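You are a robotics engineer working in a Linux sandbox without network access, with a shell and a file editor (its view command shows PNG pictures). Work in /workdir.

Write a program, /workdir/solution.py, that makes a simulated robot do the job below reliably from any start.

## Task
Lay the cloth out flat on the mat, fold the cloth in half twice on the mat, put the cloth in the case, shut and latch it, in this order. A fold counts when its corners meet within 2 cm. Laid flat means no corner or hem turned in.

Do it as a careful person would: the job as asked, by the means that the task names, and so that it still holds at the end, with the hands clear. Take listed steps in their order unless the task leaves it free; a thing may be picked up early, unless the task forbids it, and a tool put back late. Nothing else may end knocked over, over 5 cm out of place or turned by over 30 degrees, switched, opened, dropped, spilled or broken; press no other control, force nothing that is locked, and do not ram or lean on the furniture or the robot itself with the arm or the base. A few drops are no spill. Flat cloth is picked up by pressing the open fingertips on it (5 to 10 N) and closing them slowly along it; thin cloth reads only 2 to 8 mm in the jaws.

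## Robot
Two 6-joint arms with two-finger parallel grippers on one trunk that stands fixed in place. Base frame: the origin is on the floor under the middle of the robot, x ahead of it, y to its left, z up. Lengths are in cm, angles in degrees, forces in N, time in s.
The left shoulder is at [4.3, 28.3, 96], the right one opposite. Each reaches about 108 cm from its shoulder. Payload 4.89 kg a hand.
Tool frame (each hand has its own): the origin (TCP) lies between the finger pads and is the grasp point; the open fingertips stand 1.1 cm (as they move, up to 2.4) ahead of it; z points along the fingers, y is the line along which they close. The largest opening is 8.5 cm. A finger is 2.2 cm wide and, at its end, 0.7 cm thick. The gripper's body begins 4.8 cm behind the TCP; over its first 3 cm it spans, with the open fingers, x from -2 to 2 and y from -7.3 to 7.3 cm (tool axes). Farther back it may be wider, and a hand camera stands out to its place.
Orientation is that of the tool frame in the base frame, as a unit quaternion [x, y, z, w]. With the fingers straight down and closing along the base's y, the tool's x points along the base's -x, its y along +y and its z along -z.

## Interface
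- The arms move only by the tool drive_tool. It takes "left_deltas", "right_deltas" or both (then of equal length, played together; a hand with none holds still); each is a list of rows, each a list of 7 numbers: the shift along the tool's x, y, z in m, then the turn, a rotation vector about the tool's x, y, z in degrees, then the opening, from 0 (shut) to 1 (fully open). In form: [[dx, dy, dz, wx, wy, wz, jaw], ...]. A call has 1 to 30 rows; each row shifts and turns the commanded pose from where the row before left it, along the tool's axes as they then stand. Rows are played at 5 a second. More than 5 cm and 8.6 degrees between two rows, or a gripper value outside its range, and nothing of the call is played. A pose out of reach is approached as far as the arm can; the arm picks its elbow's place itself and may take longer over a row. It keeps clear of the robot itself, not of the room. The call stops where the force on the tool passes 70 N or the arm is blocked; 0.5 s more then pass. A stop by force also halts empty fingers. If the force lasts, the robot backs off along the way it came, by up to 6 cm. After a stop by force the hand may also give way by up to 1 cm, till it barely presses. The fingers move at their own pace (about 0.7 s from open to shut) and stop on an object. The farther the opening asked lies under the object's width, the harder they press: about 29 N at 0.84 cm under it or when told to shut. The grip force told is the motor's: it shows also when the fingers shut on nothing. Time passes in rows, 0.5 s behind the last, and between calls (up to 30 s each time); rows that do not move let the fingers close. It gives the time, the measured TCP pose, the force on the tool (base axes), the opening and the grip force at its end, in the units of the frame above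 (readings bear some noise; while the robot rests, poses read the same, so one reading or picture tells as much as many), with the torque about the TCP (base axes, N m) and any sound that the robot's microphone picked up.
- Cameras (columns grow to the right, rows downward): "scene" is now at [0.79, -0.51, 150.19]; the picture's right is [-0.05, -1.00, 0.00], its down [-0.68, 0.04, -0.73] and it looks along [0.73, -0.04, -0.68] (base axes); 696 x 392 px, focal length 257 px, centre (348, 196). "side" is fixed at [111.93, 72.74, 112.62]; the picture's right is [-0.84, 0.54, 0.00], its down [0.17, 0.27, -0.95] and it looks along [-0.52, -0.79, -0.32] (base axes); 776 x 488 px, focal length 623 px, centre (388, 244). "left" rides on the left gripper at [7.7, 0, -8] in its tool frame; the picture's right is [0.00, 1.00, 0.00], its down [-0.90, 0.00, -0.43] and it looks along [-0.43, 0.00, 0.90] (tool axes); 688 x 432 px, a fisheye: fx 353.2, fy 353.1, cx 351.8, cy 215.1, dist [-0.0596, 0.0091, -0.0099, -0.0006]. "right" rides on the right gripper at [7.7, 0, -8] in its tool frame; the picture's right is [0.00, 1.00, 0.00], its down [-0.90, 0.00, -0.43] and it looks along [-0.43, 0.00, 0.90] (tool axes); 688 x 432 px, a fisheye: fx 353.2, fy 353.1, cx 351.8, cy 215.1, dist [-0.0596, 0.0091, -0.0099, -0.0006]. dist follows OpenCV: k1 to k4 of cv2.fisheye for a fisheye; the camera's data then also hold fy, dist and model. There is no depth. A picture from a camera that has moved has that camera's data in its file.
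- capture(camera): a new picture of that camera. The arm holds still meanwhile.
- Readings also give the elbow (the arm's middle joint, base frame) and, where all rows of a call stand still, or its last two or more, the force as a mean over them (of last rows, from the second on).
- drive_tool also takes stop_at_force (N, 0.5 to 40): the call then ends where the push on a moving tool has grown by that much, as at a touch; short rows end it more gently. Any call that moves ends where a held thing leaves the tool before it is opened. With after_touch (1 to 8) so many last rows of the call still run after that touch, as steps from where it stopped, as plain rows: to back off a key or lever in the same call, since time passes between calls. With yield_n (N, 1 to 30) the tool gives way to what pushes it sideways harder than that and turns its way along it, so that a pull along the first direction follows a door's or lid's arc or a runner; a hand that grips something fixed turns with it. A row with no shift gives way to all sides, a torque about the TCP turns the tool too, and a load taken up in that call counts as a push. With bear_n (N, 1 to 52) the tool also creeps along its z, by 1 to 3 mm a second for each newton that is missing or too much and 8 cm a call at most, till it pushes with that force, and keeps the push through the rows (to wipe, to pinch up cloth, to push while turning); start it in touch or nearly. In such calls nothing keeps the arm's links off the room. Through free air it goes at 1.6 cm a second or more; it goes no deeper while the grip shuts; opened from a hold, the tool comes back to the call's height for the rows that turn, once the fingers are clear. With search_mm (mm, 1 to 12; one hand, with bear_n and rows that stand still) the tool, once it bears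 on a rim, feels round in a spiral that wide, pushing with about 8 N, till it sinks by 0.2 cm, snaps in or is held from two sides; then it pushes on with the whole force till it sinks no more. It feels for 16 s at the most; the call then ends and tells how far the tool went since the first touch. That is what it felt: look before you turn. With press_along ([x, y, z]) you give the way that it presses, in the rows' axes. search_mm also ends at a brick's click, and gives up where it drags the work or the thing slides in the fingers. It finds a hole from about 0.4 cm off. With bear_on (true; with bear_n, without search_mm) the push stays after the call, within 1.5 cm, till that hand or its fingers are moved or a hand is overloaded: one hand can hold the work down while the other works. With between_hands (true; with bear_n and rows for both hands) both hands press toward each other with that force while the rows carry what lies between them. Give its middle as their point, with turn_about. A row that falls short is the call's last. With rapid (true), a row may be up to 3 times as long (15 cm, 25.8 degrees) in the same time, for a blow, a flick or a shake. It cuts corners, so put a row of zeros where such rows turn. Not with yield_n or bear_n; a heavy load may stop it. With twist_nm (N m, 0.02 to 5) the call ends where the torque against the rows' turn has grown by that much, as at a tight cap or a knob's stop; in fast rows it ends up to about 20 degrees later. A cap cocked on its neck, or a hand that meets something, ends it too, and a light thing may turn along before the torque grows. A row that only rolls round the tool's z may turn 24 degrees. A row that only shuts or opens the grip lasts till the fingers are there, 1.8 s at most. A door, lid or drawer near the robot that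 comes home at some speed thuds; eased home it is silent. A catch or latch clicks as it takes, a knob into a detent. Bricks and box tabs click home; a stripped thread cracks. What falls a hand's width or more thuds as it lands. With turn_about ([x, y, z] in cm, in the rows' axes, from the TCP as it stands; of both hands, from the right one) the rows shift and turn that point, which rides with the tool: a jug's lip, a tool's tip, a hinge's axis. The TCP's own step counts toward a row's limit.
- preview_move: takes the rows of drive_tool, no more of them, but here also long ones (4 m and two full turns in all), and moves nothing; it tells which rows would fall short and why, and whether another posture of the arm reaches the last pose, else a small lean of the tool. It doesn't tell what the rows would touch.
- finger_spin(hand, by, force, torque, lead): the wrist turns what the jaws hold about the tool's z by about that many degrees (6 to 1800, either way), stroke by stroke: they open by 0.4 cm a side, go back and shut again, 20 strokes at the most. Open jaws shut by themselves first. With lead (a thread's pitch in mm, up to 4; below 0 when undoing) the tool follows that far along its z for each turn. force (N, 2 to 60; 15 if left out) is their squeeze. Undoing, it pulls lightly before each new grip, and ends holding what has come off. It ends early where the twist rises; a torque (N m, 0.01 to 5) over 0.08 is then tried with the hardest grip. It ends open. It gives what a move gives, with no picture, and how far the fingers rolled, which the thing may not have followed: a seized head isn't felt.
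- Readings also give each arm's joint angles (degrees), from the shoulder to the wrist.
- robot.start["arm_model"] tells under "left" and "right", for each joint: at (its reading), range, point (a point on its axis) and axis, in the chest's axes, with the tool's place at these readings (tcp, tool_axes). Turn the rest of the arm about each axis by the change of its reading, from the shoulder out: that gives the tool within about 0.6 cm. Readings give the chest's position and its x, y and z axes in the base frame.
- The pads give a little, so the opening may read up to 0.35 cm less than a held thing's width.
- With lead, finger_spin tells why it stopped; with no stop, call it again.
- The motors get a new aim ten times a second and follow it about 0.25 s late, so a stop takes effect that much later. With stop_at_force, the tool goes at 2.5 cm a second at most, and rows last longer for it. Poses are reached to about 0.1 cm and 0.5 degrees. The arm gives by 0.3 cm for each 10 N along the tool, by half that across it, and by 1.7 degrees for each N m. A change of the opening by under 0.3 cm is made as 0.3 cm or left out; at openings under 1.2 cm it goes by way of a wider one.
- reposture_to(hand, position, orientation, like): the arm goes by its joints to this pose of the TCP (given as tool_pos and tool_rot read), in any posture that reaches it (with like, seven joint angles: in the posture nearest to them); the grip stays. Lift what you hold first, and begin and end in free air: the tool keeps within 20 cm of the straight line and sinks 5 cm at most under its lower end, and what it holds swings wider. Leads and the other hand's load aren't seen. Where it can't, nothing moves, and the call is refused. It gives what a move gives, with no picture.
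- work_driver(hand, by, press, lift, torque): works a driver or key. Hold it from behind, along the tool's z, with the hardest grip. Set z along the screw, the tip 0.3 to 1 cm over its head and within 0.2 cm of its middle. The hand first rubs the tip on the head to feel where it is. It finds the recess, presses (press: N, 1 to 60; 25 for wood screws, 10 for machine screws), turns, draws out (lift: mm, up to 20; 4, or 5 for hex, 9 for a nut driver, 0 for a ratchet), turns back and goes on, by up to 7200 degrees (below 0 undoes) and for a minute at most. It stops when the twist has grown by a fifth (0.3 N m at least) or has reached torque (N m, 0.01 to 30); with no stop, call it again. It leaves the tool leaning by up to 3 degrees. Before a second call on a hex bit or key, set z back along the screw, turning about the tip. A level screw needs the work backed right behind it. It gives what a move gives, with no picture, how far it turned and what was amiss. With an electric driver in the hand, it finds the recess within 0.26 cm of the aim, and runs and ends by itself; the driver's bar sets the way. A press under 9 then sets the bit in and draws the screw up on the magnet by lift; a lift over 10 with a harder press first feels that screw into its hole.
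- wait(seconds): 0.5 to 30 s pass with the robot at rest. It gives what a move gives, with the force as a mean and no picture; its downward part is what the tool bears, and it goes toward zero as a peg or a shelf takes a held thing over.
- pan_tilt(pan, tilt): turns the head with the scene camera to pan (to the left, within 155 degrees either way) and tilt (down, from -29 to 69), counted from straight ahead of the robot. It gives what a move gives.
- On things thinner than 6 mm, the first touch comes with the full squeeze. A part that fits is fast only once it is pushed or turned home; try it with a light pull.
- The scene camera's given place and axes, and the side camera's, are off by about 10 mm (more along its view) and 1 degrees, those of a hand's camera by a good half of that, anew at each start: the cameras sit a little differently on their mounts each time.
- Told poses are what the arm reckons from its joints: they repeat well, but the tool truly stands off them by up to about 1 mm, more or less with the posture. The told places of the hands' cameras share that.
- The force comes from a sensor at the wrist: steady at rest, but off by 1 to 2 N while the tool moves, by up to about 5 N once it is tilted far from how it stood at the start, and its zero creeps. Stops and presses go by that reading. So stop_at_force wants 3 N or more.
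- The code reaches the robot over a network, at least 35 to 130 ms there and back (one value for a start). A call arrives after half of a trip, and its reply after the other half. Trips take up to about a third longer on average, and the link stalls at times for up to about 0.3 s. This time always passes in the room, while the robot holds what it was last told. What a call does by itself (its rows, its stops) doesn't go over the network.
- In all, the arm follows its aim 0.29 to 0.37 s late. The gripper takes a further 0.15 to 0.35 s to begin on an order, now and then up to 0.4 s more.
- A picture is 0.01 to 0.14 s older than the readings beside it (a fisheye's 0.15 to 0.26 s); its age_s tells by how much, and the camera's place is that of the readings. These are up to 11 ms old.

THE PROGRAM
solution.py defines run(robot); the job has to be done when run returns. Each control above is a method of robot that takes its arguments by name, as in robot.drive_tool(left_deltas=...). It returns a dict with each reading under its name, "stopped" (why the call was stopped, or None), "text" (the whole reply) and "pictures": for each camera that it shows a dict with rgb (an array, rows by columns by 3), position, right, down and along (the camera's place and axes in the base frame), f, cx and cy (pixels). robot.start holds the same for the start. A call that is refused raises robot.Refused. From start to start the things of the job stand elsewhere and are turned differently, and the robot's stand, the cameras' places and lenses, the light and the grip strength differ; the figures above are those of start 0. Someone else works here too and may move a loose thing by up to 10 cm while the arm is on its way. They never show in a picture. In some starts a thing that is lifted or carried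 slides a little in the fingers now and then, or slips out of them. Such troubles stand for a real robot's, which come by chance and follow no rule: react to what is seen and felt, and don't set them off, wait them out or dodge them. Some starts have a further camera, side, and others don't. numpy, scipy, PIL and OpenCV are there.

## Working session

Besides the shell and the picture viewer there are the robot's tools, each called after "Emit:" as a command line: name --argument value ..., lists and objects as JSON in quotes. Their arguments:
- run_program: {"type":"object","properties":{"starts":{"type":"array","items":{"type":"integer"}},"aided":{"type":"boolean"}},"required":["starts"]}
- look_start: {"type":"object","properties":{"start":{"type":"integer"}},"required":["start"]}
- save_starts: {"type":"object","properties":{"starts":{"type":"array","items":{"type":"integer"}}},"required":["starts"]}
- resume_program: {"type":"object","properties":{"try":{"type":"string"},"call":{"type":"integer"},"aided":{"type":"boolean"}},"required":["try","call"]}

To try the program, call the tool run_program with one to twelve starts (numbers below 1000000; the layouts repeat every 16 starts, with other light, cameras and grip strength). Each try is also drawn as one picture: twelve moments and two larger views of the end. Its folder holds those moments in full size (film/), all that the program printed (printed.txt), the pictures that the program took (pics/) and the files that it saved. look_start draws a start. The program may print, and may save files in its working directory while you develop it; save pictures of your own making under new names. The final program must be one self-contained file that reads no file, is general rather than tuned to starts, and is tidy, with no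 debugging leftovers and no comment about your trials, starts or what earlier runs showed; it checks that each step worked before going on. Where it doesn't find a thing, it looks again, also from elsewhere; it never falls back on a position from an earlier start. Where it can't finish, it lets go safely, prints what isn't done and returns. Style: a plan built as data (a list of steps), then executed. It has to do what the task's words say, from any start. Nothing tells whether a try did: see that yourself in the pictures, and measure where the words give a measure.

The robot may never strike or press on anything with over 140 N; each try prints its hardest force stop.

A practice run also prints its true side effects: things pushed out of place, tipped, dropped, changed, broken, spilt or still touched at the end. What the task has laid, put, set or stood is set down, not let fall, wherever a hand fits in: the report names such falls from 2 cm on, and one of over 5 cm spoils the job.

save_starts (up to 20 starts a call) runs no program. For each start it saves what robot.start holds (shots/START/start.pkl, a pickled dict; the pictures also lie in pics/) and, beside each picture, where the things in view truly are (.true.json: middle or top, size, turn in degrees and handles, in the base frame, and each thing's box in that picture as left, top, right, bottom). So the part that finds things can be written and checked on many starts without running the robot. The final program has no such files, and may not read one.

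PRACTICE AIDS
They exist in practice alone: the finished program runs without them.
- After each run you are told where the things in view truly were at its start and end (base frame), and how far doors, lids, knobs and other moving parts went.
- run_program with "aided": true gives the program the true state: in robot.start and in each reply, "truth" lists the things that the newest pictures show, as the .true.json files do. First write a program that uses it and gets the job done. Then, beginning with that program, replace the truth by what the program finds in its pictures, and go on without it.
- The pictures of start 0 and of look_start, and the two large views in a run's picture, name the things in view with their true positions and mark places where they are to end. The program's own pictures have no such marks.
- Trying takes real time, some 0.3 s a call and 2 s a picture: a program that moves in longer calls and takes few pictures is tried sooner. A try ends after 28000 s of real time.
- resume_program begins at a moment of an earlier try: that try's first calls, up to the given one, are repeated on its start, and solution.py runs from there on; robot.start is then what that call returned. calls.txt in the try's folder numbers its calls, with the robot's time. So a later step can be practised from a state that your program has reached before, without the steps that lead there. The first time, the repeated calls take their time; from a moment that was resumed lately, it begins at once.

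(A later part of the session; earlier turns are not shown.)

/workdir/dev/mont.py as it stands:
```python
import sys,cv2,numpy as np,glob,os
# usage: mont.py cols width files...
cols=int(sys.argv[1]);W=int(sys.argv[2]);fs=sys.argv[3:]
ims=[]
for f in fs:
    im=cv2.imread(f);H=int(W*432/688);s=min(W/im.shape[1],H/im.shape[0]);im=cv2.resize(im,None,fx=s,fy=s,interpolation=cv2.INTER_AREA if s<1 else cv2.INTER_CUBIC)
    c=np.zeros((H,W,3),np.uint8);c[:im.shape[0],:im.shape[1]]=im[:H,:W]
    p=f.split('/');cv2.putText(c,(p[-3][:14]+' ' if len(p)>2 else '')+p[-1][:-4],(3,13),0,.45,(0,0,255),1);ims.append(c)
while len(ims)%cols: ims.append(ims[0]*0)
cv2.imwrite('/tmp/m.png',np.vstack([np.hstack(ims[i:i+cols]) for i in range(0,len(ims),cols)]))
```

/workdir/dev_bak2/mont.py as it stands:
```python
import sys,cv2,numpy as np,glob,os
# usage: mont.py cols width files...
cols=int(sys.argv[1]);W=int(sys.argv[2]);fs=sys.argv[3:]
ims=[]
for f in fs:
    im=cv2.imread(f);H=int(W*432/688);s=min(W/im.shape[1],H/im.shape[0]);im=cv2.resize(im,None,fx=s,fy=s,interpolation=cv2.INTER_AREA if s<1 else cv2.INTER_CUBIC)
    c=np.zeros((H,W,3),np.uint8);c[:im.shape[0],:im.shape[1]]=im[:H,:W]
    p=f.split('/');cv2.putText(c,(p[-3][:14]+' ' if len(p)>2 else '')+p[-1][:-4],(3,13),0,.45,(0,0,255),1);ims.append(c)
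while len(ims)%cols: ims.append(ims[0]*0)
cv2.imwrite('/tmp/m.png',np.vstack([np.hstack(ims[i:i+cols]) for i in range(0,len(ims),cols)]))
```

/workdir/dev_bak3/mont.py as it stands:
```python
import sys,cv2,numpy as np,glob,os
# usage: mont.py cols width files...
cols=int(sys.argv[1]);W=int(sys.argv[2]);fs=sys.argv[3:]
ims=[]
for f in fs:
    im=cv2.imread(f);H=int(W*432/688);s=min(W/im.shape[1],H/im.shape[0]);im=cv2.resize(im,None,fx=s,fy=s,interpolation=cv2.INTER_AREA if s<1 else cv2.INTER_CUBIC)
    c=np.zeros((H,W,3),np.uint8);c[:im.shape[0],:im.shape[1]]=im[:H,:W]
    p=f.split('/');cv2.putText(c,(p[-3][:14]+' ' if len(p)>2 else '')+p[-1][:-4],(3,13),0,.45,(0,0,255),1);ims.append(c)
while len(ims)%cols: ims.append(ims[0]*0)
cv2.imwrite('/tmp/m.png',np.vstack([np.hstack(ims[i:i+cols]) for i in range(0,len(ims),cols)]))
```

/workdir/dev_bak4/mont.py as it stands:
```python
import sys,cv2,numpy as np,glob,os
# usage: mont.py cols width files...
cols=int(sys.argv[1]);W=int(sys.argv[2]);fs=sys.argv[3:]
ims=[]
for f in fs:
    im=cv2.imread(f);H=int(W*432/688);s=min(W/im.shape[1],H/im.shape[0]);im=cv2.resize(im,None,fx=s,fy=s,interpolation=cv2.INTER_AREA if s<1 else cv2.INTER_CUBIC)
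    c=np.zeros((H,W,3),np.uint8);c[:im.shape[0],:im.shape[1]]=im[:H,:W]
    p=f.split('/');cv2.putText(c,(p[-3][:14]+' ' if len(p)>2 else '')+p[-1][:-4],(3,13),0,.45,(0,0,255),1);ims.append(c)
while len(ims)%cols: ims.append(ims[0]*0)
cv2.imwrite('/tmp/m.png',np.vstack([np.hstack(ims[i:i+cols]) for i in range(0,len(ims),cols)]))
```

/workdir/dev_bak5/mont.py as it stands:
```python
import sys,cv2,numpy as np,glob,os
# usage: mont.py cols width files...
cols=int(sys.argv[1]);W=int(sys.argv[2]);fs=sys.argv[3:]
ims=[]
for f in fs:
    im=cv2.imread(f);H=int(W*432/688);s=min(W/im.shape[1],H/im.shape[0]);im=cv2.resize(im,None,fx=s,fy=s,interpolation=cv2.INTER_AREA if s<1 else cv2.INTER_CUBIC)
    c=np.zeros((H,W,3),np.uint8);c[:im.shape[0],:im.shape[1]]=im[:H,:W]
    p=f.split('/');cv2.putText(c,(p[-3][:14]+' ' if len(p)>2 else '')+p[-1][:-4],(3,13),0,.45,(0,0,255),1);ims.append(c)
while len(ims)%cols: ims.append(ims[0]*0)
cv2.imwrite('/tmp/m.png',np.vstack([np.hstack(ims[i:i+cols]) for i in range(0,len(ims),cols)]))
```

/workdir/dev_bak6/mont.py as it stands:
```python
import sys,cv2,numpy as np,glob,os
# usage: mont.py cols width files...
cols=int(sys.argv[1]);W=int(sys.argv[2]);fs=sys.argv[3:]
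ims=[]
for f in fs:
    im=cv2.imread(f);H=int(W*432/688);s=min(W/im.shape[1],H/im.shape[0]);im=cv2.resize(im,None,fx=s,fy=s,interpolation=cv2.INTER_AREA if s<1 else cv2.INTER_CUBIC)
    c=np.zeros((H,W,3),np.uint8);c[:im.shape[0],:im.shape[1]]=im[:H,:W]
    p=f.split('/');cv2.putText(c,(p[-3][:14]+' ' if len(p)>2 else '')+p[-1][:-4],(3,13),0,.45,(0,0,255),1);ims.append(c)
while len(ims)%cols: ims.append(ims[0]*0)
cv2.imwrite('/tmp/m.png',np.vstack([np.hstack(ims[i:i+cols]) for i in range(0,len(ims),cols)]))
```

```bash
cd /workdir; for s in 76 69 66; do grep -v "  view\|landed\|drive" runs/097_start$s/log.txt | grep -B8 -A14 "STEP fold the cloth once" | grep "saved\|flat?\|TRUE cloth \(look\|pinched\)\|halves" | cut -c1-200 | tail -22; echo; done
```

```text
[486 971s]   saved d073_middle
[490 993s] TRUE cloth pinched [[91.8, 23.6, 74.5], [68.1, 24.0, 74.4], [67.3, -3.7, 74.3], [90.3, -3.2, 76.5]] top 76.9 d01,12,23,30,02,13=[23.7 27.7 23.1 26.9 36.7 35.2] open 0.90
[493 993s]   saved d074_pinched
[493 993s]   halves after left [79.95 21.45] [array([12.18, 12.54]), array([11.86, 12.49])]
[493 993s]   saved d075_pinched
[493 993s]   halves after right [79.43 -2.12] [array([12.05, 13.14]), array([12.08, 12.79])]
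[508 1022s] TRUE cloth look [[92.0, 23.4, 74.3], [68.1, 23.8, 74.5], [67.3, -3.7, 74.3], [90.3, -3.2, 76.5]] top 76.5 d01,12,23,30,02,13=[23.9 27.5 23.1 26.7 36.7 35. ] open 0.90
[525 1054s]   saved d080_photo
[532 1069s] TRUE cloth look [[92.9, 24.0, 74.5], [65.4, 23.8, 74.3], [65.4, -3.6, 74.7], [91.9, -2.7, 76.5]] top 76.5 d01,12,23,30,02,13=[27.5 27.4 26.6 26.8 39.  37.5] open 1.00
[532 1069s]   saved d081_look
[532 1069s] flat? [28.04 27.6  27.37 27.45] [38.7  39.41] gaps [0.14 0.51 0.37 0.07] hem 0.35 over -1.8
[536 1076s]   halves left 14.29 13.91 [-0.   -0.09]
[536 1076s]   saved d082_middle
[536 1076s]   halves right 14.21 14.11 [-0.   -0.01]
[536 1076s]   saved d083_middle
[540 1093s] TRUE cloth pinched [[91.3, 24.1, 74.5], [67.5, 24.0, 74.3], [67.3, -3.7, 74.3], [90.1, -2.8, 76.5]] top 77.0 d01,12,23,30,02,13=[23.8 27.7 22.9 27.  36.7 35.1] open 0.89
[543 1093s]   saved d084_pinched
[543 1093s]   halves after left [79.39 21.72] [array([12.29, 12.71]), array([11.9, 12.6])]
[543 1093s]   saved d085_pinched
[543 1093s]   halves after right [79.33 -1.66] [array([12.01, 13.01]), array([12.02, 12.6 ])]
[545 1097s]   saved d086_photo
[547 1100s]   saved d087_photo

[380 730s]   saved d061_middle
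[384 746s] TRUE cloth pinched [[95.2, -14.0, 74.3], [71.7, -13.5, 74.6], [72.5, 13.9, 74.3], [96.2, 12.9, 75.9]] top 76.9 d01,12,23,30,02,13=[23.5 27.4 23.8 27.  36.  36. ] open 0.89
[387 746s]   saved d062_pinched
[387 746s]   halves after left [84.46 11.21] [array([11.89, 13.07]), array([11.78, 13.07])]
[387 746s]   saved d063_pinched
[387 746s]   halves after right [ 83.6  -12.13] [array([12.33, 11.59]), array([12.33, 11.64])]
[402 781s] TRUE cloth look [[95.2, -14.0, 74.3], [71.9, -13.4, 74.3], [72.4, 13.9, 74.3], [96.9, 12.6, 75.1]] top 76.0 d01,12,23,30,02,13=[23.3 27.3 24.5 26.7 36.  36.1] open 0.89
[428 829s]   saved d070_photo
[435 844s] TRUE cloth look [[97.3, -14.3, 74.3], [70.2, -13.5, 74.6], [71.1, 13.5, 74.3], [98.5, 12.6, 75.4]] top 75.4 d01,12,23,30,02,13=[27.1 27.  27.4 26.9 38.2 38.5] open 1.00
[435 844s]   saved d071_look
[435 844s] flat? [27.79 27.43 26.96 27.31] [38.42 38.99] gaps [0.07 0.23 0.81 0.28] hem 0.6 over -1.6
[439 850s]   halves left 14.33 13.57 [-0.   -0.05]
[439 850s]   saved d072_middle
[439 850s]   halves right 14.12 13.29 [0.   0.02]
[439 850s]   saved d073_middle
[443 866s] TRUE cloth pinched [[95.3, -14.3, 74.3], [71.8, -13.8, 74.6], [72.8, 13.7, 74.3], [96.6, 12.6, 75.1]] top 76.9 d01,12,23,30,02,13=[23.5 27.5 23.8 26.9 35.9 36.2] open 0.88
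[446 866s]   saved d074_pinched
[446 866s]   halves after left [84.6  10.91] [array([11.91, 12.07]), array([11.86, 12.24])]
[446 866s]   saved d075_pinched
[446 866s]   halves after right [ 83.67 -12.4 ] [array([12.39, 11.6 ]), array([12.24, 11.7 ])]
[448 870s]   saved d076_photo
[450 874s]   saved d077_photo

[226 481s] TRUE cloth pinched [[67.4, -23.9, 74.3], [91.1, -22.7, 74.8], [90.8, 4.8, 74.3], [67.3, 3.5, 75.0]] top 76.9 d01,12,23,30,02,13=[23.7 27.5 23.5 27.4 37.  35.4] open 0.90
[229 481s]   saved d027_pinched
[229 481s]   halves after left [78.97  2.23] [array([12.39, 12.31]), array([12.48, 12.32])]
[229 481s]   saved d028_pinched
[229 481s]   halves after right [ 79.34 -21.54] [array([12.41, 12.5 ]), array([12.47, 12.64])]
[231 485s]   saved d029_photo
[233 488s]   saved d030_photo
[421 912s]   saved d064_photo
[428 927s] TRUE cloth look [[92.4, 3.9, 74.3], [65.0, 3.0, 74.4], [66.0, -23.8, 74.3], [91.7, -22.0, 75.4]] top 75.4 d01,12,23,30,02,13=[27.4 26.8 25.8 25.9 38.3 36.6] open 0.98
[428 927s]   saved d065_look
[428 927s] flat? [27.36 27.56 27.28 27.05] [39.02 38.22] gaps [0.26 0.5  0.89 0.08] hem 0.69 over -1.4
[432 933s]   halves left 14.25 13.99 [-0.01  0.25]
[432 933s]   saved d066_middle
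[432 933s]   halves right 14.69 14.34 [ 0.   -0.03]
[432 933s]   saved d067_middle
[436 945s] TRUE cloth pinched [[90.6, 3.8, 74.3], [66.8, 3.6, 74.6], [67.9, -24.1, 74.3], [89.9, -22.0, 75.4]] top 76.9 d01,12,23,30,02,13=[23.8 27.7 22.1 25.8 36.  34.5] open 0.88
[439 945s]   saved d068_pinched
[439 945s]   halves after left [78.69  2.01] [array([12.16, 12.57]), array([12.15, 12.34])]
[439 945s]   saved d069_pinched
[439 945s]   halves after right [ 79.74 -21.57] [array([12.52, 13.2 ]), array([12.48, 13.05])]
[441 949s]   saved d070_photo
[443 952s]   saved d071_photo
```

```bash
cd /workdir; python3 dev/mont.py 4 490 runs/097_start76/d08[1345]*.jpg runs/097_start69/d07[1245]*.jpg runs/097_start66/d06[5789]*.jpg
```

```text
(no output)
```

View /tmp/m.png

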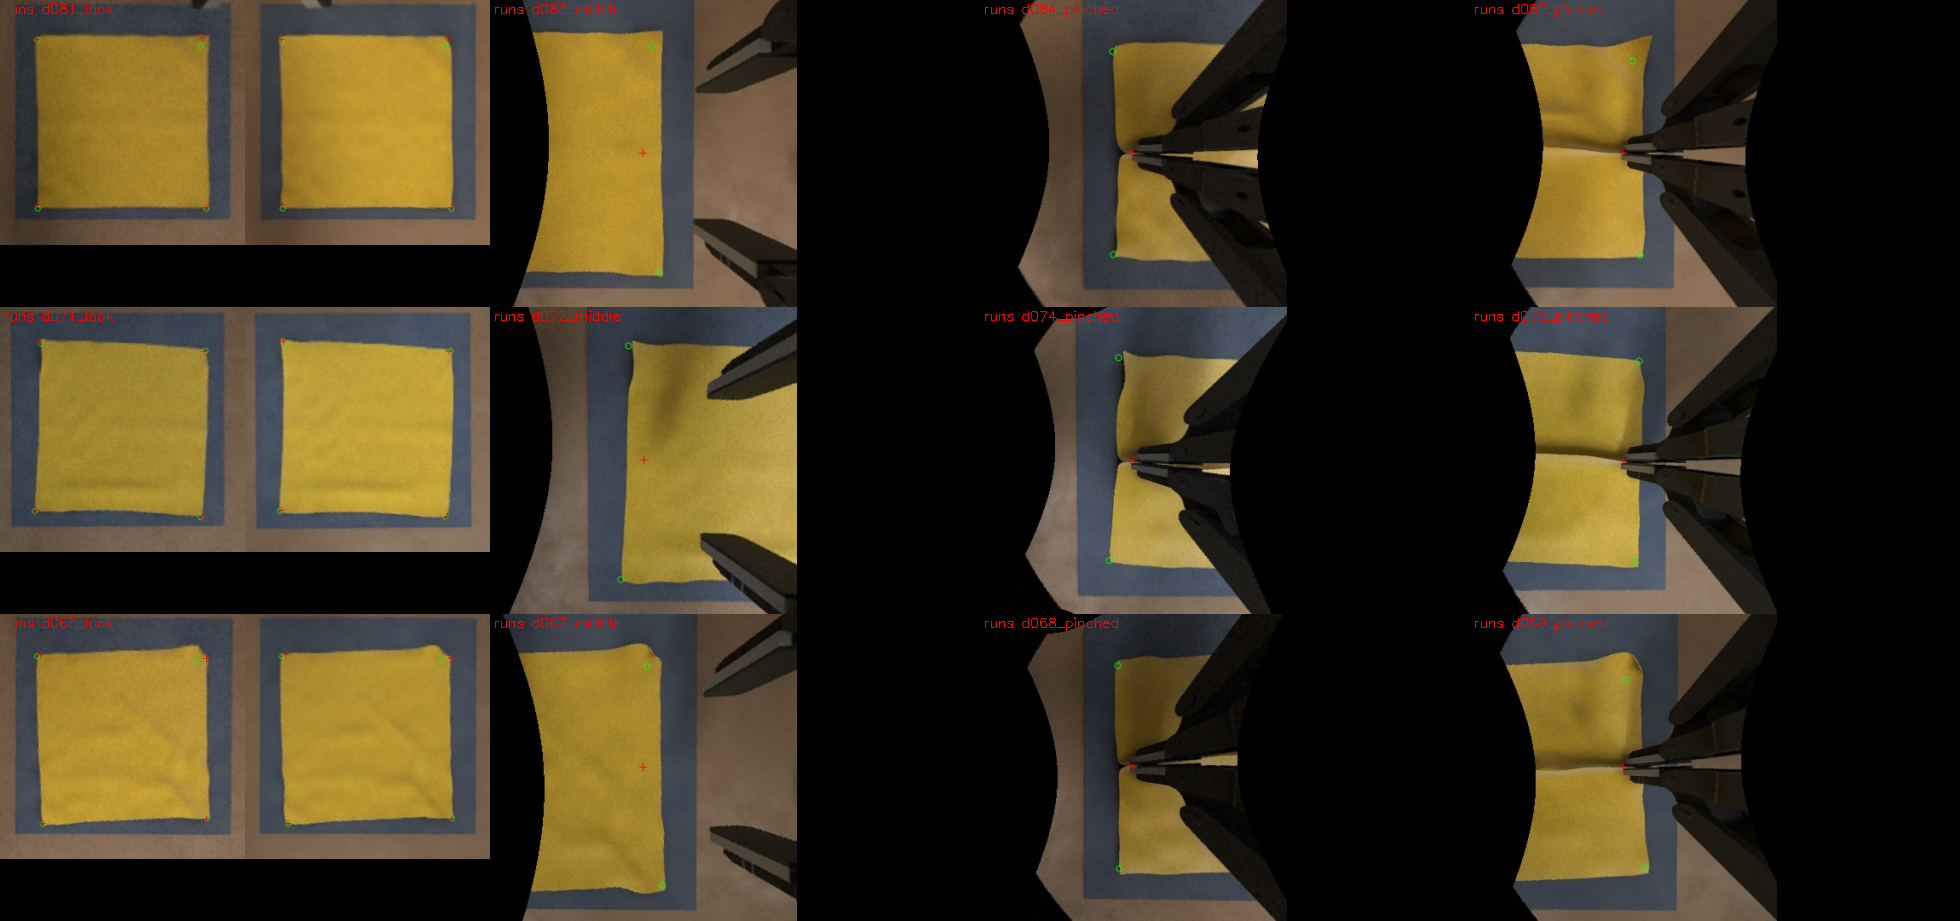

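```bash
cd /workdir; for s in 65 71; do echo == $s; grep -v "  view\|landed" runs/097_start$s/log.txt | grep -B7 -A7 "TROUBLE a hand\|TROUBLE the cloth slipped" | cut -c1-260; done
```

```text
== 65
[106 220s]   drive  l [ 87.7  12.4  82.6 -89.2  -0.3   0.3] w3.00 F[ 0.  -0.1 -0.3] | r [ 88.  -11.9  75.7  90.6   0.2   0.2] w0.20 F[0.2 0.6 0.3]  
[107 226s]   drive  l [ 73.   18.2 110.1  -0.2   0.5  -0.5] w8.53 F[ 0.1  0.1 -0.5] | r [ 88.  -11.9  75.7  90.6  -0.    0.3] w0.20 F[0.3 0.3 0.3]  
[110 229s]   drive  l [ 71.1   6.1 110.1   0.2  -0.1   0.1] w8.53 F[-0.1  0.6 -0.2] | r [ 88.  -11.9  75.7  90.6   0.2   0.2] w0.20 F[-0.3 -0.2 -0.1]  
[112 229s] TRUE cloth look [[85.0, -14.3, 74.3], [73.4, -1.3, 75.0], [83.0, 7.5, 76.6], [75.4, 10.2, 75.2]] top 79.1 d01,12,23,30,02,13=[17.4 13.1  8.2 26.3 22.  11.7] open 0.40
[112 229s] area 296
[112 229s]   saved d006_look
[113 236s]   drive  l [  77.    -3.1   96.7 -138.1    0.8   -0.8] w7.05 F[0.  0.3 0. ] | r [ 88.  -11.9  75.6  90.6  -0.    0.3] w0.20 F[0.2 0.3 0. ]  ['left hand out of reach, approached as far as the arm can: row 23 (row 23: the arm would meet the other arm;
[113 236s] TROUBLE a hand did not get through (fell short)
[114 241s]   drive  l [ 49.9  46.9 109.1  -0.2   0.2  -0. ] w7.05 F[ 0.2 -0.1 -0.1] | r [ 88.  -11.9  75.6  90.6   0.1   0.2] w0.20 F[-0.1  0.2  0. ]  
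[115 247s]   drive  l [ 49.9  46.9 109.1  -0.2   0.1   0.1] w7.05 F[ 0.   0.  -0.1] | r [85.1 -0.1 78.1 90.9 -0.3  0.2] w0.20 F[-0.1  0.1  0.5]  
[116 248s]   drive  l [ 49.9  46.9 109.1  -0.2   0.1   0.1] w7.05 F[ 0.  -0.2 -0.1] | r [85.  -0.1 78.1 90.9 -0.3  0.2] w3.00 F[-0.2 -0.   0.8]  
[117 250s]   drive  l [ 49.9  46.9 109.1  -0.2   0.1   0.1] w7.05 F[ 0.1 -0.2 -0.2] | r [85.  -0.1 85.2 90.8  0.9  0.6] w3.00 F[ 0.3  0.1 -0.4]  
[118 252s]   drive  l [ 49.9  46.9 109.1  -0.2   0.1   0.1] w7.05 F[-0.1  0.   0. ] | r [ 85.1  -0.1 103.2  90.8  10.4   5.6] w3.00 F[ 0.6  0.  -0.5]  
[118 252s] STEP lay the cloth out flat
[119 257s]   drive  l [ 49.9  46.9 109.1  -0.2   0.1   0.1] w7.05 F[ 0.  -0.1  0. ] | r [ 50.  -47.  109.1   0.1   0.2   0. ] w3.00 F[ 0.7  0.5 -0.1]  
--
[150 330s]   drive  l [ 73.8  28.9  75.6 -89.7   0.5   0. ] w0.25 F[ 0.2  0.  -0.2] | r [ 74.1   6.4  75.2 111.1   0.1   0.2] w0.20 F[ 0.3  0.4 -0.4]  
[150 330s] GRIP [('right', 0, 4.3, array([74.1,  6.4]), 0.2, True)]
[151 333s]   drive  l [ 61.3  11.1  98.3 -89.8  -0.2  -0. ] w0.25 F[ 0.   0.3 -0.4] | r [ 61.3 -11.4  98.3  90.4  -0.1  -0.1] w0.20 F[0.6 0.1 0.4]  
[152 337s]   drive {'stop_at_force': 3.0} l [ 61.2  14.3  98.3 -89.7  -0.2  -0. ] w0.25 F[ 0.   0.3 -0.3] | r [ 61.4 -13.4  98.4  90.5   0.2   1.9] w0.05 F[0.3 0.  0.2] stopped in row 16 (right hand): the force on the tool passed its limit at 70 N (the readin 
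[152 337s] STRETCHED 27.7 0.25 0.05
[153 337s]   saved d011_photo
[154 342s]   drive  l [ 87.7  13.5  75.7 -89.4   0.1  -0.4] w0.25 F[-0.2  0.2 -0.3] | r [ 88.1 -13.4  75.5  90.5  -0.1   0.2] w0.05 F[0.2 0.2 0.4]  
[154 342s] TROUBLE the cloth slipped out of the fingers
[155 348s]   drive  l [ 87.7  13.5  75.7 -89.4   0.1  -0.4] w0.25 F[-0.5  0.2  0.1] | r [ 50.1 -47.1 109.1   0.3   0.3   0.2] w0.05 F[0.3 0.4 0. ]  
[156 354s]   drive  l [ 85.1  -0.1  78.  -89.5  -0.1   0.2] w0.25 F[-0.4  0.2 -0.1] | r [ 50.1 -47.1 109.1   0.3   0.3   0.2] w0.05 F[0.4 0.3 0.2]  
[157 355s]   drive  l [ 85.1  -0.1  78.  -89.5  -0.1   0.2] w3.05 F[-0.2  0.2 -0.1] | r [ 50.1 -47.1 109.1   0.3   0.3   0.2] w0.05 F[ 0.4  0.3 -0. ]  
[158 357s]   drive  l [ 85.1  -0.   85.  -89.5   1.8  -0.8] w3.05 F[0.  0.3 0. ] | r [ 50.1 -47.1 109.1   0.3   0.3   0.2] w0.05 F[ 0.2  0.3 -0.1]  
[159 360s]   drive  l [ 85.2  -0.  103.1 -89.5  10.6  -5.5] w3.05 F[ 0.  -0.2 -0.4] | r [ 50.1 -47.1 109.1   0.3   0.3   0.2] w0.05 F[0.3 0.  0.2]  
[159 360s] STEP lay the cloth out flat
[160 364s]   drive  l [ 50.   47.1 109.   -0.    0.   -0.3] w3.05 F[ 0.1  0.4 -0.1] | r [ 50.1 -47.1 109.1   0.3   0.3   0.2] w0.05 F[0.1 0.3 0.2]  
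== 71
[134 285s]   drive  l [ 87.7   6.3  82.7 -90.2   0.1  -0.2] w2.97 F[ 0.1  0.7 -0.1] | r [ 87.9 -22.3  75.9  90.4   0.   -0.3] w0.26 F[-0.1  0.3 -0.3]  
[135 290s]   drive  l [ 73.1   7.6 110.4   0.2  -0.2   0.5] w8.51 F[-0.1  0.9 -0.1] | r [ 87.9 -22.3  75.9  90.4   0.   -0.3] w0.26 F[-0.6  0.1  0. ]  
[138 293s]   drive  l [ 70.1  -3.8 110.4  -0.1  -0.   -0.3] w8.51 F[0.2 1.  0.3] | r [ 87.9 -22.3  75.9  90.4   0.   -0.3] w0.26 F[-0.6  0.3 -0.1]  
[140 293s] TRUE cloth look [[70.8, -12.4, 74.5], [88.5, 7.0, 74.1], [74.7, -7.9, 74.3], [87.9, -21.1, 76.1]] top 79.0 d01,12,23,30,02,13=[26.3 20.3 18.8 19.3  6.  28.2] open 0.47
[140 293s] area 373
[140 293s]   saved d009_look
[141 300s]   drive  l [  74.3  -13.2   96.9 -135.3    5.    -3.7] w7.03 F[-0.1  0.5  0.7] | r [ 87.9 -22.3  75.9  90.4   0.   -0.3] w0.26 F[-0.1  0.1  0. ]  ['left hand out of reach, approached as far as the arm can: row 24 (row 24: the arm would meet the othe
[141 300s] TROUBLE a hand did not get through (fell short)
[142 305s]   drive  l [ 50.4  47.1 109.4  -0.6  -0.2  -0.2] w7.03 F[-0.1  0.8 -0.1] | r [ 87.9 -22.3  75.9  90.4   0.   -0.3] w0.26 F[-0.2  0.1  0. ]  
[143 311s]   drive  l [ 50.4  47.1 109.4  -0.7  -0.2  -0.1] w7.03 F[0.3 0.1 0. ] | r [85.  -8.  78.4 90.2 -0.1 -0.2] w0.26 F[-0.2  0.   0.1]  
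[144 313s]   drive  l [ 50.4  47.1 109.4  -0.7  -0.2  -0.1] w7.03 F[0.2 0.1 0. ] | r [85.  -8.  78.4 90.2  0.  -0.2] w2.97 F[-0.2 -0.1  0.3]  
[145 315s]   drive  l [ 50.4  47.1 109.4  -0.7  -0.2  -0.1] w7.03 F[0.2 0.  0.1] | r [85.  -8.  85.4 90.2  0.  -0.2] w2.97 F[-0.1 -0.3 -0.1]  
[146 317s]   drive  l [ 50.4  47.1 109.4  -0.7  -0.2  -0.1] w7.03 F[0.3 0.  0.1] | r [ 84.9  -8.  103.3  90.2   5.8   2.6] w2.97 F[ 0.3 -0.6 -0.2]  
[146 317s] STEP lay the cloth out flat
[147 321s]   drive  l [ 50.4  47.1 109.4  -0.7  -0.2  -0.1] w7.03 F[ 0.4 -0.2  0.1] | r [ 50.2 -47.1 109.6  -0.   -0.2  -0.2] w2.97 F[ 0.1 -0.1  0.1]  
--
[369 814s] TRUE cloth brushed [[56.0, 5.6, 75.0], [56.2, -20.9, 75.2], [74.0, -21.8, 75.6], [76.3, 3.9, 75.2]] top 76.2 d01,12,23,30,02,13=[26.5 17.8 25.8 20.4 32.8 31.9] open 0.82
[370 817s]   drive  l [ 57.7   3.7  74.5 -89.9  64.9  -0. ] w0.17 F[ 0.5  0.6 -0.7] | r [ 57.7 -19.2  74.4  90.4  64.9   0.6] w0.17 F[ 1.3 -0.9  2.4]  
[370 817s] FACE [0.17, 0.17] [array([57.71,  3.69, 74.45]), array([ 57.72, -19.25,  74.44])]
[370 817s] TRUE cloth face [[55.8, 5.5, 75.4], [55.8, -20.3, 75.4], [73.8, -21.8, 75.5], [76.4, 3.9, 75.1]] top 76.1 d01,12,23,30,02,13=[25.8 18.1 25.8 20.7 32.7 31.8] open 0.81
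[371 818s]   drive  l [ 58.1   3.7  76.7 -89.9  64.9  -0. ] w0.17 F[ 0.1  0.3 -1.6] | r [ 58.1 -19.2  76.8  89.9  64.9   0.1] w0.17 F[ 0.9 -0.6  1.8]  
[372 824s]   drive  l [ 95.7  -7.6 102.  -90.3 105.5 -17.2] w0.17 F[ 0.3 -1.2 -2.8] | r [ 96.6 -30.7 101.9  90.1  22.7  -0.1] w0.17 F[ 0.4 -0.9  0.5]  ['left hand out of reach, approached as far as the arm can: row 23 (row 23: joint 3 at its end (1 is at the s
[373 824s]   drive  l [ 95.7  -7.6 102.  -90.5 105.8 -17.5] w0.17 F[ 0.5 -1.4 -2.5] | r [ 96.8 -30.8 101.9  90.2  22.1  -0.2] w0.17 F[ 0.4 -0.7  0.7]  ['left hand out of reach, approached as far as the arm can: row 1 (row 1: joint 3 at its end (1 is at the sho
[373 824s] TROUBLE a hand did not get through (fell short)
[374 826s]   drive  l [ 95.5  -7.5 102.1 -90.6 106.8 -18.4] w0.17 F[ 0.3 -1.5 -3.2] | r [ 96.8 -30.8 102.7  90.2  22.2  -0.1] w0.17 F[ 0.9 -0.7  0.4]  ['left hand out of reach, approached as far as the arm can: row 2 (row 2: joint 3 at its end (1 is at the sho
[375 826s]   drive  l [ 95.6  -7.4 102.1 -90.7 106.6 -18.5] w0.17 F[ 0.5 -1.3 -3.2] | r [ 99.  -30.7  99.9  90.2  22.1  -0.2] w0.17 F[ 0.7 -0.8  0.4]  ['left hand out of reach, approached as far as the arm can: row 1 (row 1: joint 3 at its end (1 is at the sho
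[375 826s] RELEASE a hand did not get through (fell short)
[376 828s]   drive  l [ 95.4  -7.3 102.3 -91.1 107.2 -19.4] w0.17 F[ 0.1 -1.7 -3. ] | r [ 99.  -30.7 100.8  90.2  22.1  -0. ] w0.17 F[ 0.2 -0.7  0.3]  ['left hand out of reach, approached as far as the arm can: row 2 (row 2: joint 3 at its end (1 is at the sho
[377 829s]   drive  l [ 95.5  -7.4 102.3 -91.3 106.8 -19.5] w0.17 F[ 1.2 -4.  -3.3] | r [101.1 -30.6  98.2  90.2  22.1   0.1] w0.17 F[-0.3  1.7  1.4]  ['left hand out of reach, approached as far as the arm can: row 1 (row 1: joint 3 at its end (1 is at the sho
[377 829s] RELEASE a hand did not get through (fell short)
[378 830s]   drive  l [ 95.3  -7.3 102.3 -91.1 107.8 -19.7] w0.17 F[ 1.4 -4.6 -3.4] | r [101.1 -30.6  99.3  90.3  23.    0.4] w0.17 F[-0.4  2.   0.8]  ['left hand out of reach, approached as far as the arm can: row 2 (row 2: joint 3 at its end (1 is at the sho
[379 831s]   drive  l [ 95.4  -7.5 102.2 -91.8 107.1 -20.5] w0.17 F[  4.7 -11.4  -5.3] | r [103.2 -30.3  96.7  90.5  22.9   0.8] w0.17 F[-3.7  9.2  3.6]  ['left hand out of reach, approached as far as the arm can: row 1 (row 1: joint 3 at its end (1 is at the 
[379 831s] RELEASE a hand did not get through (fell short)
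[379 831s] STEP lay the cloth out flat
[380 835s]   drive  l [ 82.4   8.2 105.  -65.6  25.2 -13.9] w0.17 F[ 0.6  0.  -0.5] | r [ 88.2 -35.3 104.9  64.6  20.9   1.7] w0.00 F[ 0.5 -0.6  0.5] stopped in row 17 (right hand): the held thing left the tool; the commanded pose is now th 
[380 835s] TROUBLE a hand did not get through (stopped in row 17 (right hand): the held thing left the tool; the commanded pose is now the measured one)
[381 838s]   drive  l [ 82.4   8.2 105.  -65.6  25.2 -13.9] w0.17 F[ 0.4  0.1 -0.7] | r [ 50.  -47.  109.3  -0.2   0.    0.1] w0.00 F[ 0.7 -0.7  0.1]  
[382 843s]   drive  l [ 85.   -8.   78.4 -65.7  12.6  -7. ] w0.17 F[-0.1  0.1  0.4] | r [ 50.  -47.  109.3  -0.1  -0.1   0.1] w0.00 F[ 0.5 -0.5  0.7]  
[383 844s]   drive  l [ 85.   -8.   78.4 -65.7  12.6  -7. ] w2.97 F[-0.1  0.1  0.5] | r [ 50.  -47.  109.3  -0.1  -0.1   0.1] w0.00 F[ 0.6 -0.4  0.7]  
[384 846s]   drive  l [ 85.   -8.1  85.4 -65.7  12.6  -7. ] w2.97 F[ 0.1  0.5 -0.5] | r [ 50.  -47.  109.3  -0.1  -0.1   0.1] w0.00 F[ 0.4 -0.6  0.7]  
[385 848s]   drive  l [ 85.   -8.  103.3 -65.5  17.  -10.6] w2.97 F[ 0.6  0.1 -1. ] | r [ 50.  -47.  109.3  -0.1  -0.1   0.1] w0.00 F[ 0.6 -0.4  0.5]  
[385 848s] STEP lay the cloth out flat
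[386 853s]   drive  l [ 50.2  47.1 109.3  -0.5   0.1  -0. ] w2.97 F[ 0.   0.1 -0.1] | r [ 50.  -47.  109.3  -0.1  -0.1   0.1] w0.00 F[ 0.5 -0.3  0.5]  
```

```bash
cd /workdir; grep -B3 -A3 "STRETCHED" runs/096_start55/log.txt | grep drive | cut -c1-250 | tail -8; grep "calib" runs/096_start55/log.txt runs/097_start71/log.txt | cut -c1-200; ls runs/097_start65 | grep -v "^d0\|^state"; grep -h "70 N" runs/09[3-7]_*/log.txt | cut -c1-250; grep -n "^ *15[12]" runs/097_start65/calls.txt | cut -c1-600
```

```text
[159 358s]   drive {'stop_at_force': 3.0} l [ 61.3   3.4 101.1 -90.2  -0.3  -2.6] w0.19 F[ 1.2 -1.5 -0.1] | r [ 61.1 -19.2 101.   89.8   0.    2.6] w0.16 F[-0.1  1.6  0. ] stopped in row 11 (right hand): the force on the tool changed by as much as wa
[161 363s]   drive  l [ 90.7   3.   75.6 -90.4   7.   -0.2] w0.19 F[0.6 0.  0.3] | r [ 90.7 -19.1  75.6  90.    0.1   0.1] w0.16 F[-1.2  0.7  0.1]  
[162 365s]   drive  l [ 90.7   3.   75.6 -90.4   7.   -0.2] w3.01 F[0.8 0.2 0.4] | r [ 90.7 -19.1  75.7  90.    0.1   0.1] w0.16 F[-0.7  0.2 -0.1]  
[201 431s]   drive  l [ 58.2   3.8  76.4 -90.   64.7  -0.3] w0.16 F[2.2 0.4 1. ] | r [ 58.2 -19.7  76.6  89.8  64.9  -0. ] w0.16 F[-0.9 -6.4 -0.6]  
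[202 436s]   drive  l [ 98.7  -8.3 101.5 -90.   63.9   0.2] w0.16 F[1.8 1.  2. ] | r [ 98.7 -31.6 101.5  89.8  19.9  -0. ] w0.16 F[-1.2 -3.  -1. ]  
[203 437s]   drive {'stop_at_force': 3.0} l [ 98.7  -8.  101.5 -89.9  63.8   0.1] w0.16 F[2.1 0.6 1.3] | r [ 98.7 -31.9 101.5  89.8  20.   -0. ] w0.16 F[-1.  -2.7 -0.4]  
[205 443s]   drive  l [ 67.7  -8.2  75.2 -90.   48.    0.3] w0.16 F[2.2 0.9 1.7] | r [ 67.5 -31.9  75.5  90.2  47.6  -0. ] w0.16 F[-0.7 -5.   0.5]  
[206 444s]   drive  l [ 67.7  -8.2  75.2 -90.   48.    0.3] w1.57 F[2.5 0.9 1.9] | r [ 67.5 -31.9  75.5  90.2  47.9   0.1] w1.57 F[-0.8 -5.1 -0.3]  
runs/096_start55/log.txt:[36 76s] calib [ 80.96 -20.02  -0.06  34.65  34.63   0.13   0.18   0.47  -0.45   0.46  -0.52  -0.18  -0.38   0.16  -0.26  -0.17  -0.27] med 0.042 [121, 245, 193, 220, 232, 168
runs/097_start71/log.txt:[36 78s] calib [ 81.01 -19.99   0.11  34.67  34.66   0.32   0.69   0.51  -0.46  -0.24  -0.19   0.2   -0.15   0.01   0.03   0.41  -0.16] med 0.043 [117, 196, 167, 222, 230, 149
calls.txt
film
film.png
folded_432.pkl
log.txt
pics
printed.txt
solution.py
stowed_477.pkl
[152 337s]   drive {'stop_at_force': 3.0} l [ 61.2  14.3  98.3 -89.7  -0.2  -0. ] w0.25 F[ 0.   0.3 -0.3] | r [ 61.4 -13.4  98.4  90.5   0.2   1.9] w0.05 F[0.3 0.  0.2] stopped in row 16 (right hand): the force on the tool passed its limit at 70 N (t
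151:151 333.4 s drive_tool
152:152 337.1 s drive_tool
```

```bash
cd /workdir; for s in 70 74; do echo == $s; grep -v "  view\|landed" runs/097_start$s/log.txt | grep -B6 -A1 "TROUBLE a hand\|TROUBLE the cloth slipped" | cut -c1-260; done; grep -v "  view\|landed" runs/097_start70/log.txt | grep -B3 -A6 "cloth drawn" | cut -c1-220
```

```text
== 70
[493 1036s] TRUE cloth pinched [[67.4, -14.2, 74.3], [91.0, -14.1, 74.3], [91.5, 13.2, 74.3], [67.4, 13.6, 74.3]] top 76.8 d01,12,23,30,02,13=[23.6 27.3 24.1 27.8 36.5 36.4] open 0.89
[496 1036s]   saved d080_pinched
[496 1036s]   halves after left [79.46 11.53] [array([12.4, 12.1]), array([12.1, 12.1])]
[496 1036s]   saved d081_pinched
[496 1036s]   halves after right [ 79.31 -11.88] [array([12. , 12.1]), array([12.01, 12.2 ])]
[497 1040s]   drive  l [ 79.5  10.9  84.7 -89.8   0.   -0.6] w0.19 F[ 1.1 -7.4 -3.3] | r [ 79.9 -11.8  85.4 -89.8   0.5   0. ] w0.00 F[ 0.1  0.6 -0.2] stopped in row 9 (right hand): the held thing left the tool; the commanded pose is now the 
[497 1040s] TROUBLE a hand did not get through (stopped in row 9 (right hand): the held thing left the tool; the commanded pose is now the measured one)
[498 1044s]   drive  l [ 79.5  10.9  84.7 -89.8   0.   -0.6] w0.19 F[ 0.8 -7.9 -3.5] | r [ 49.9 -47.1 109.1  -0.1   0.2  -0.1] w0.00 F[ 0.3  0.8 -0.2]  
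== 74
[309 659s]   drive  l [  74.9   -3.2   74.5 -126.1    0.     0. ] w4.31 F[0.4 0.4 0.2] | r [ 93.1 -11.2  75.5  90.6   5.   -0.1] w0.19 F[ 0.3 -0.6 -0.6]  
[310 662s]   drive {'bear_n': 10, 'bear_on': True} l [  74.9   -3.2   74.  -126.1    0.1    0.1] w4.28 F[-1.7  1.3  8.8] | r [ 93.1 -11.2  75.6  90.6   5.   -0.1] w0.19 F[ 0.3 -0.6 -0.4]  
[311 666s]   drive {'bear_n': 10, 'bear_on': True} l [  75.3   -3.3   74.3 -126.5    0.8   -0.6] w0.19 F[ 8.9 -4.2 11.1] | r [ 92.9 -11.   75.5  90.4   4.5   0. ] w0.28 F[-7.   3.5  0.6]  
[312 667s]   drive  l [  75.2   -3.2   75.1 -126.6    0.6   -0.5] w0.19 F[ 9.4 -4.8 -0.1] | r [ 92.9 -11.   75.5  90.4   4.4   0.2] w0.28 F[-8.4  4.2  0.8]  
[312 667s] GRIP [('left', 0, 4.3, array([74.9, -3.2]), 0.19, True)]
[313 670s]   drive  l [ 67.    8.2 101.5 -94.5  -0.6  -1.5] w0.19 F[ 0.6  0.1 -0.2] | r [ 70.5 -10.8 101.2  90.5   1.3   1.5] w0.09 F[ 0.8 -0.4 -1.4] stopped in row 15 (right hand): the held thing left the tool; the commanded pose is now th 
[313 670s] TROUBLE a hand did not get through (stopped in row 15 (right hand): the held thing left the tool; the commanded pose is now the measured one)
[314 674s]   drive  l [ 88.3   9.4  78.1 -94.6  -0.4  -1. ] w0.19 F[0.1 0.4 0.3] | r [91.8 -9.7 78.1 90.6  3.2  1.6] w0.09 F[ 0.  -0.7 -0.4]  
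[310 638s] TRUE cloth down [[87.0, -10.8, 74.5], [86.3, -9.8, 74.3], [58.8, -10.9, 74.1], [59.2, -11.2, 74.1]] top 76.6 d01,12,23,30,02,13=[ 1.2 27.5  0.5 27.8 28.2 27.1] open 0.49
[311 638s]   saved d048_photo
[312 640s]   drive  l [57.9  5.  75.   0.2 -0.3  0.3] w0.19 F[ 0.7 -0.4  0. ] | r [81.6  5.  74.9  0.3  0.1  0.1] w0.19 F[ 0.8 -0.1  0.6]  
[312 640s] TRUE cloth drawn [[84.0, -6.7, 74.6], [83.6, -6.1, 74.3], [56.2, -6.8, 73.3], [56.5, -7.1, 73.5]] top 76.7 d01,12,23,30,02,13=[ 0.8 27.4  0.5 27.5 27.8 27.1] open 0.48
[313 642s]   drive  l [57.9  6.1 75.1  0.7  0.2 -0.2] w3.00 F[ 0.4 -0.4  0.2] | r [81.6  6.3 75.   0.3  0.1 -0.3] w3.00 F[ 0.5  0.1 -0.4]  
[314 645s]   drive  l [57.9  9.4 82.1  0.3  5.   0.1] w3.00 F[ 0.4 -0.3  0.1] | r [81.6  9.6 82.2  0.6  4.6  0.1] w3.00 F[-0.1  0.3 -0.5]  
[314 645s] TRUE cloth released [[85.7, -2.3, 74.6], [83.6, -6.1, 74.5], [56.4, -6.8, 73.3], [58.3, -7.1, 74.1]] top 75.9 d01,12,23,30,02,13=[ 4.3 27.2  2.1 27.8 29.7 25.3] open 0.54
[315 645s]   saved d049_photo
[316 647s]   drive  l [ 57.9   9.4 103.    0.2  -0.1  -0.2] w3.00 F[ 0.7 -0.4  0. ] | r [ 81.5   9.6 103.    0.6  13.3   8.8] w3.00 F[ 0.1  0.4 -0.6]  
[316 647s] STEP fold the cloth again
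```

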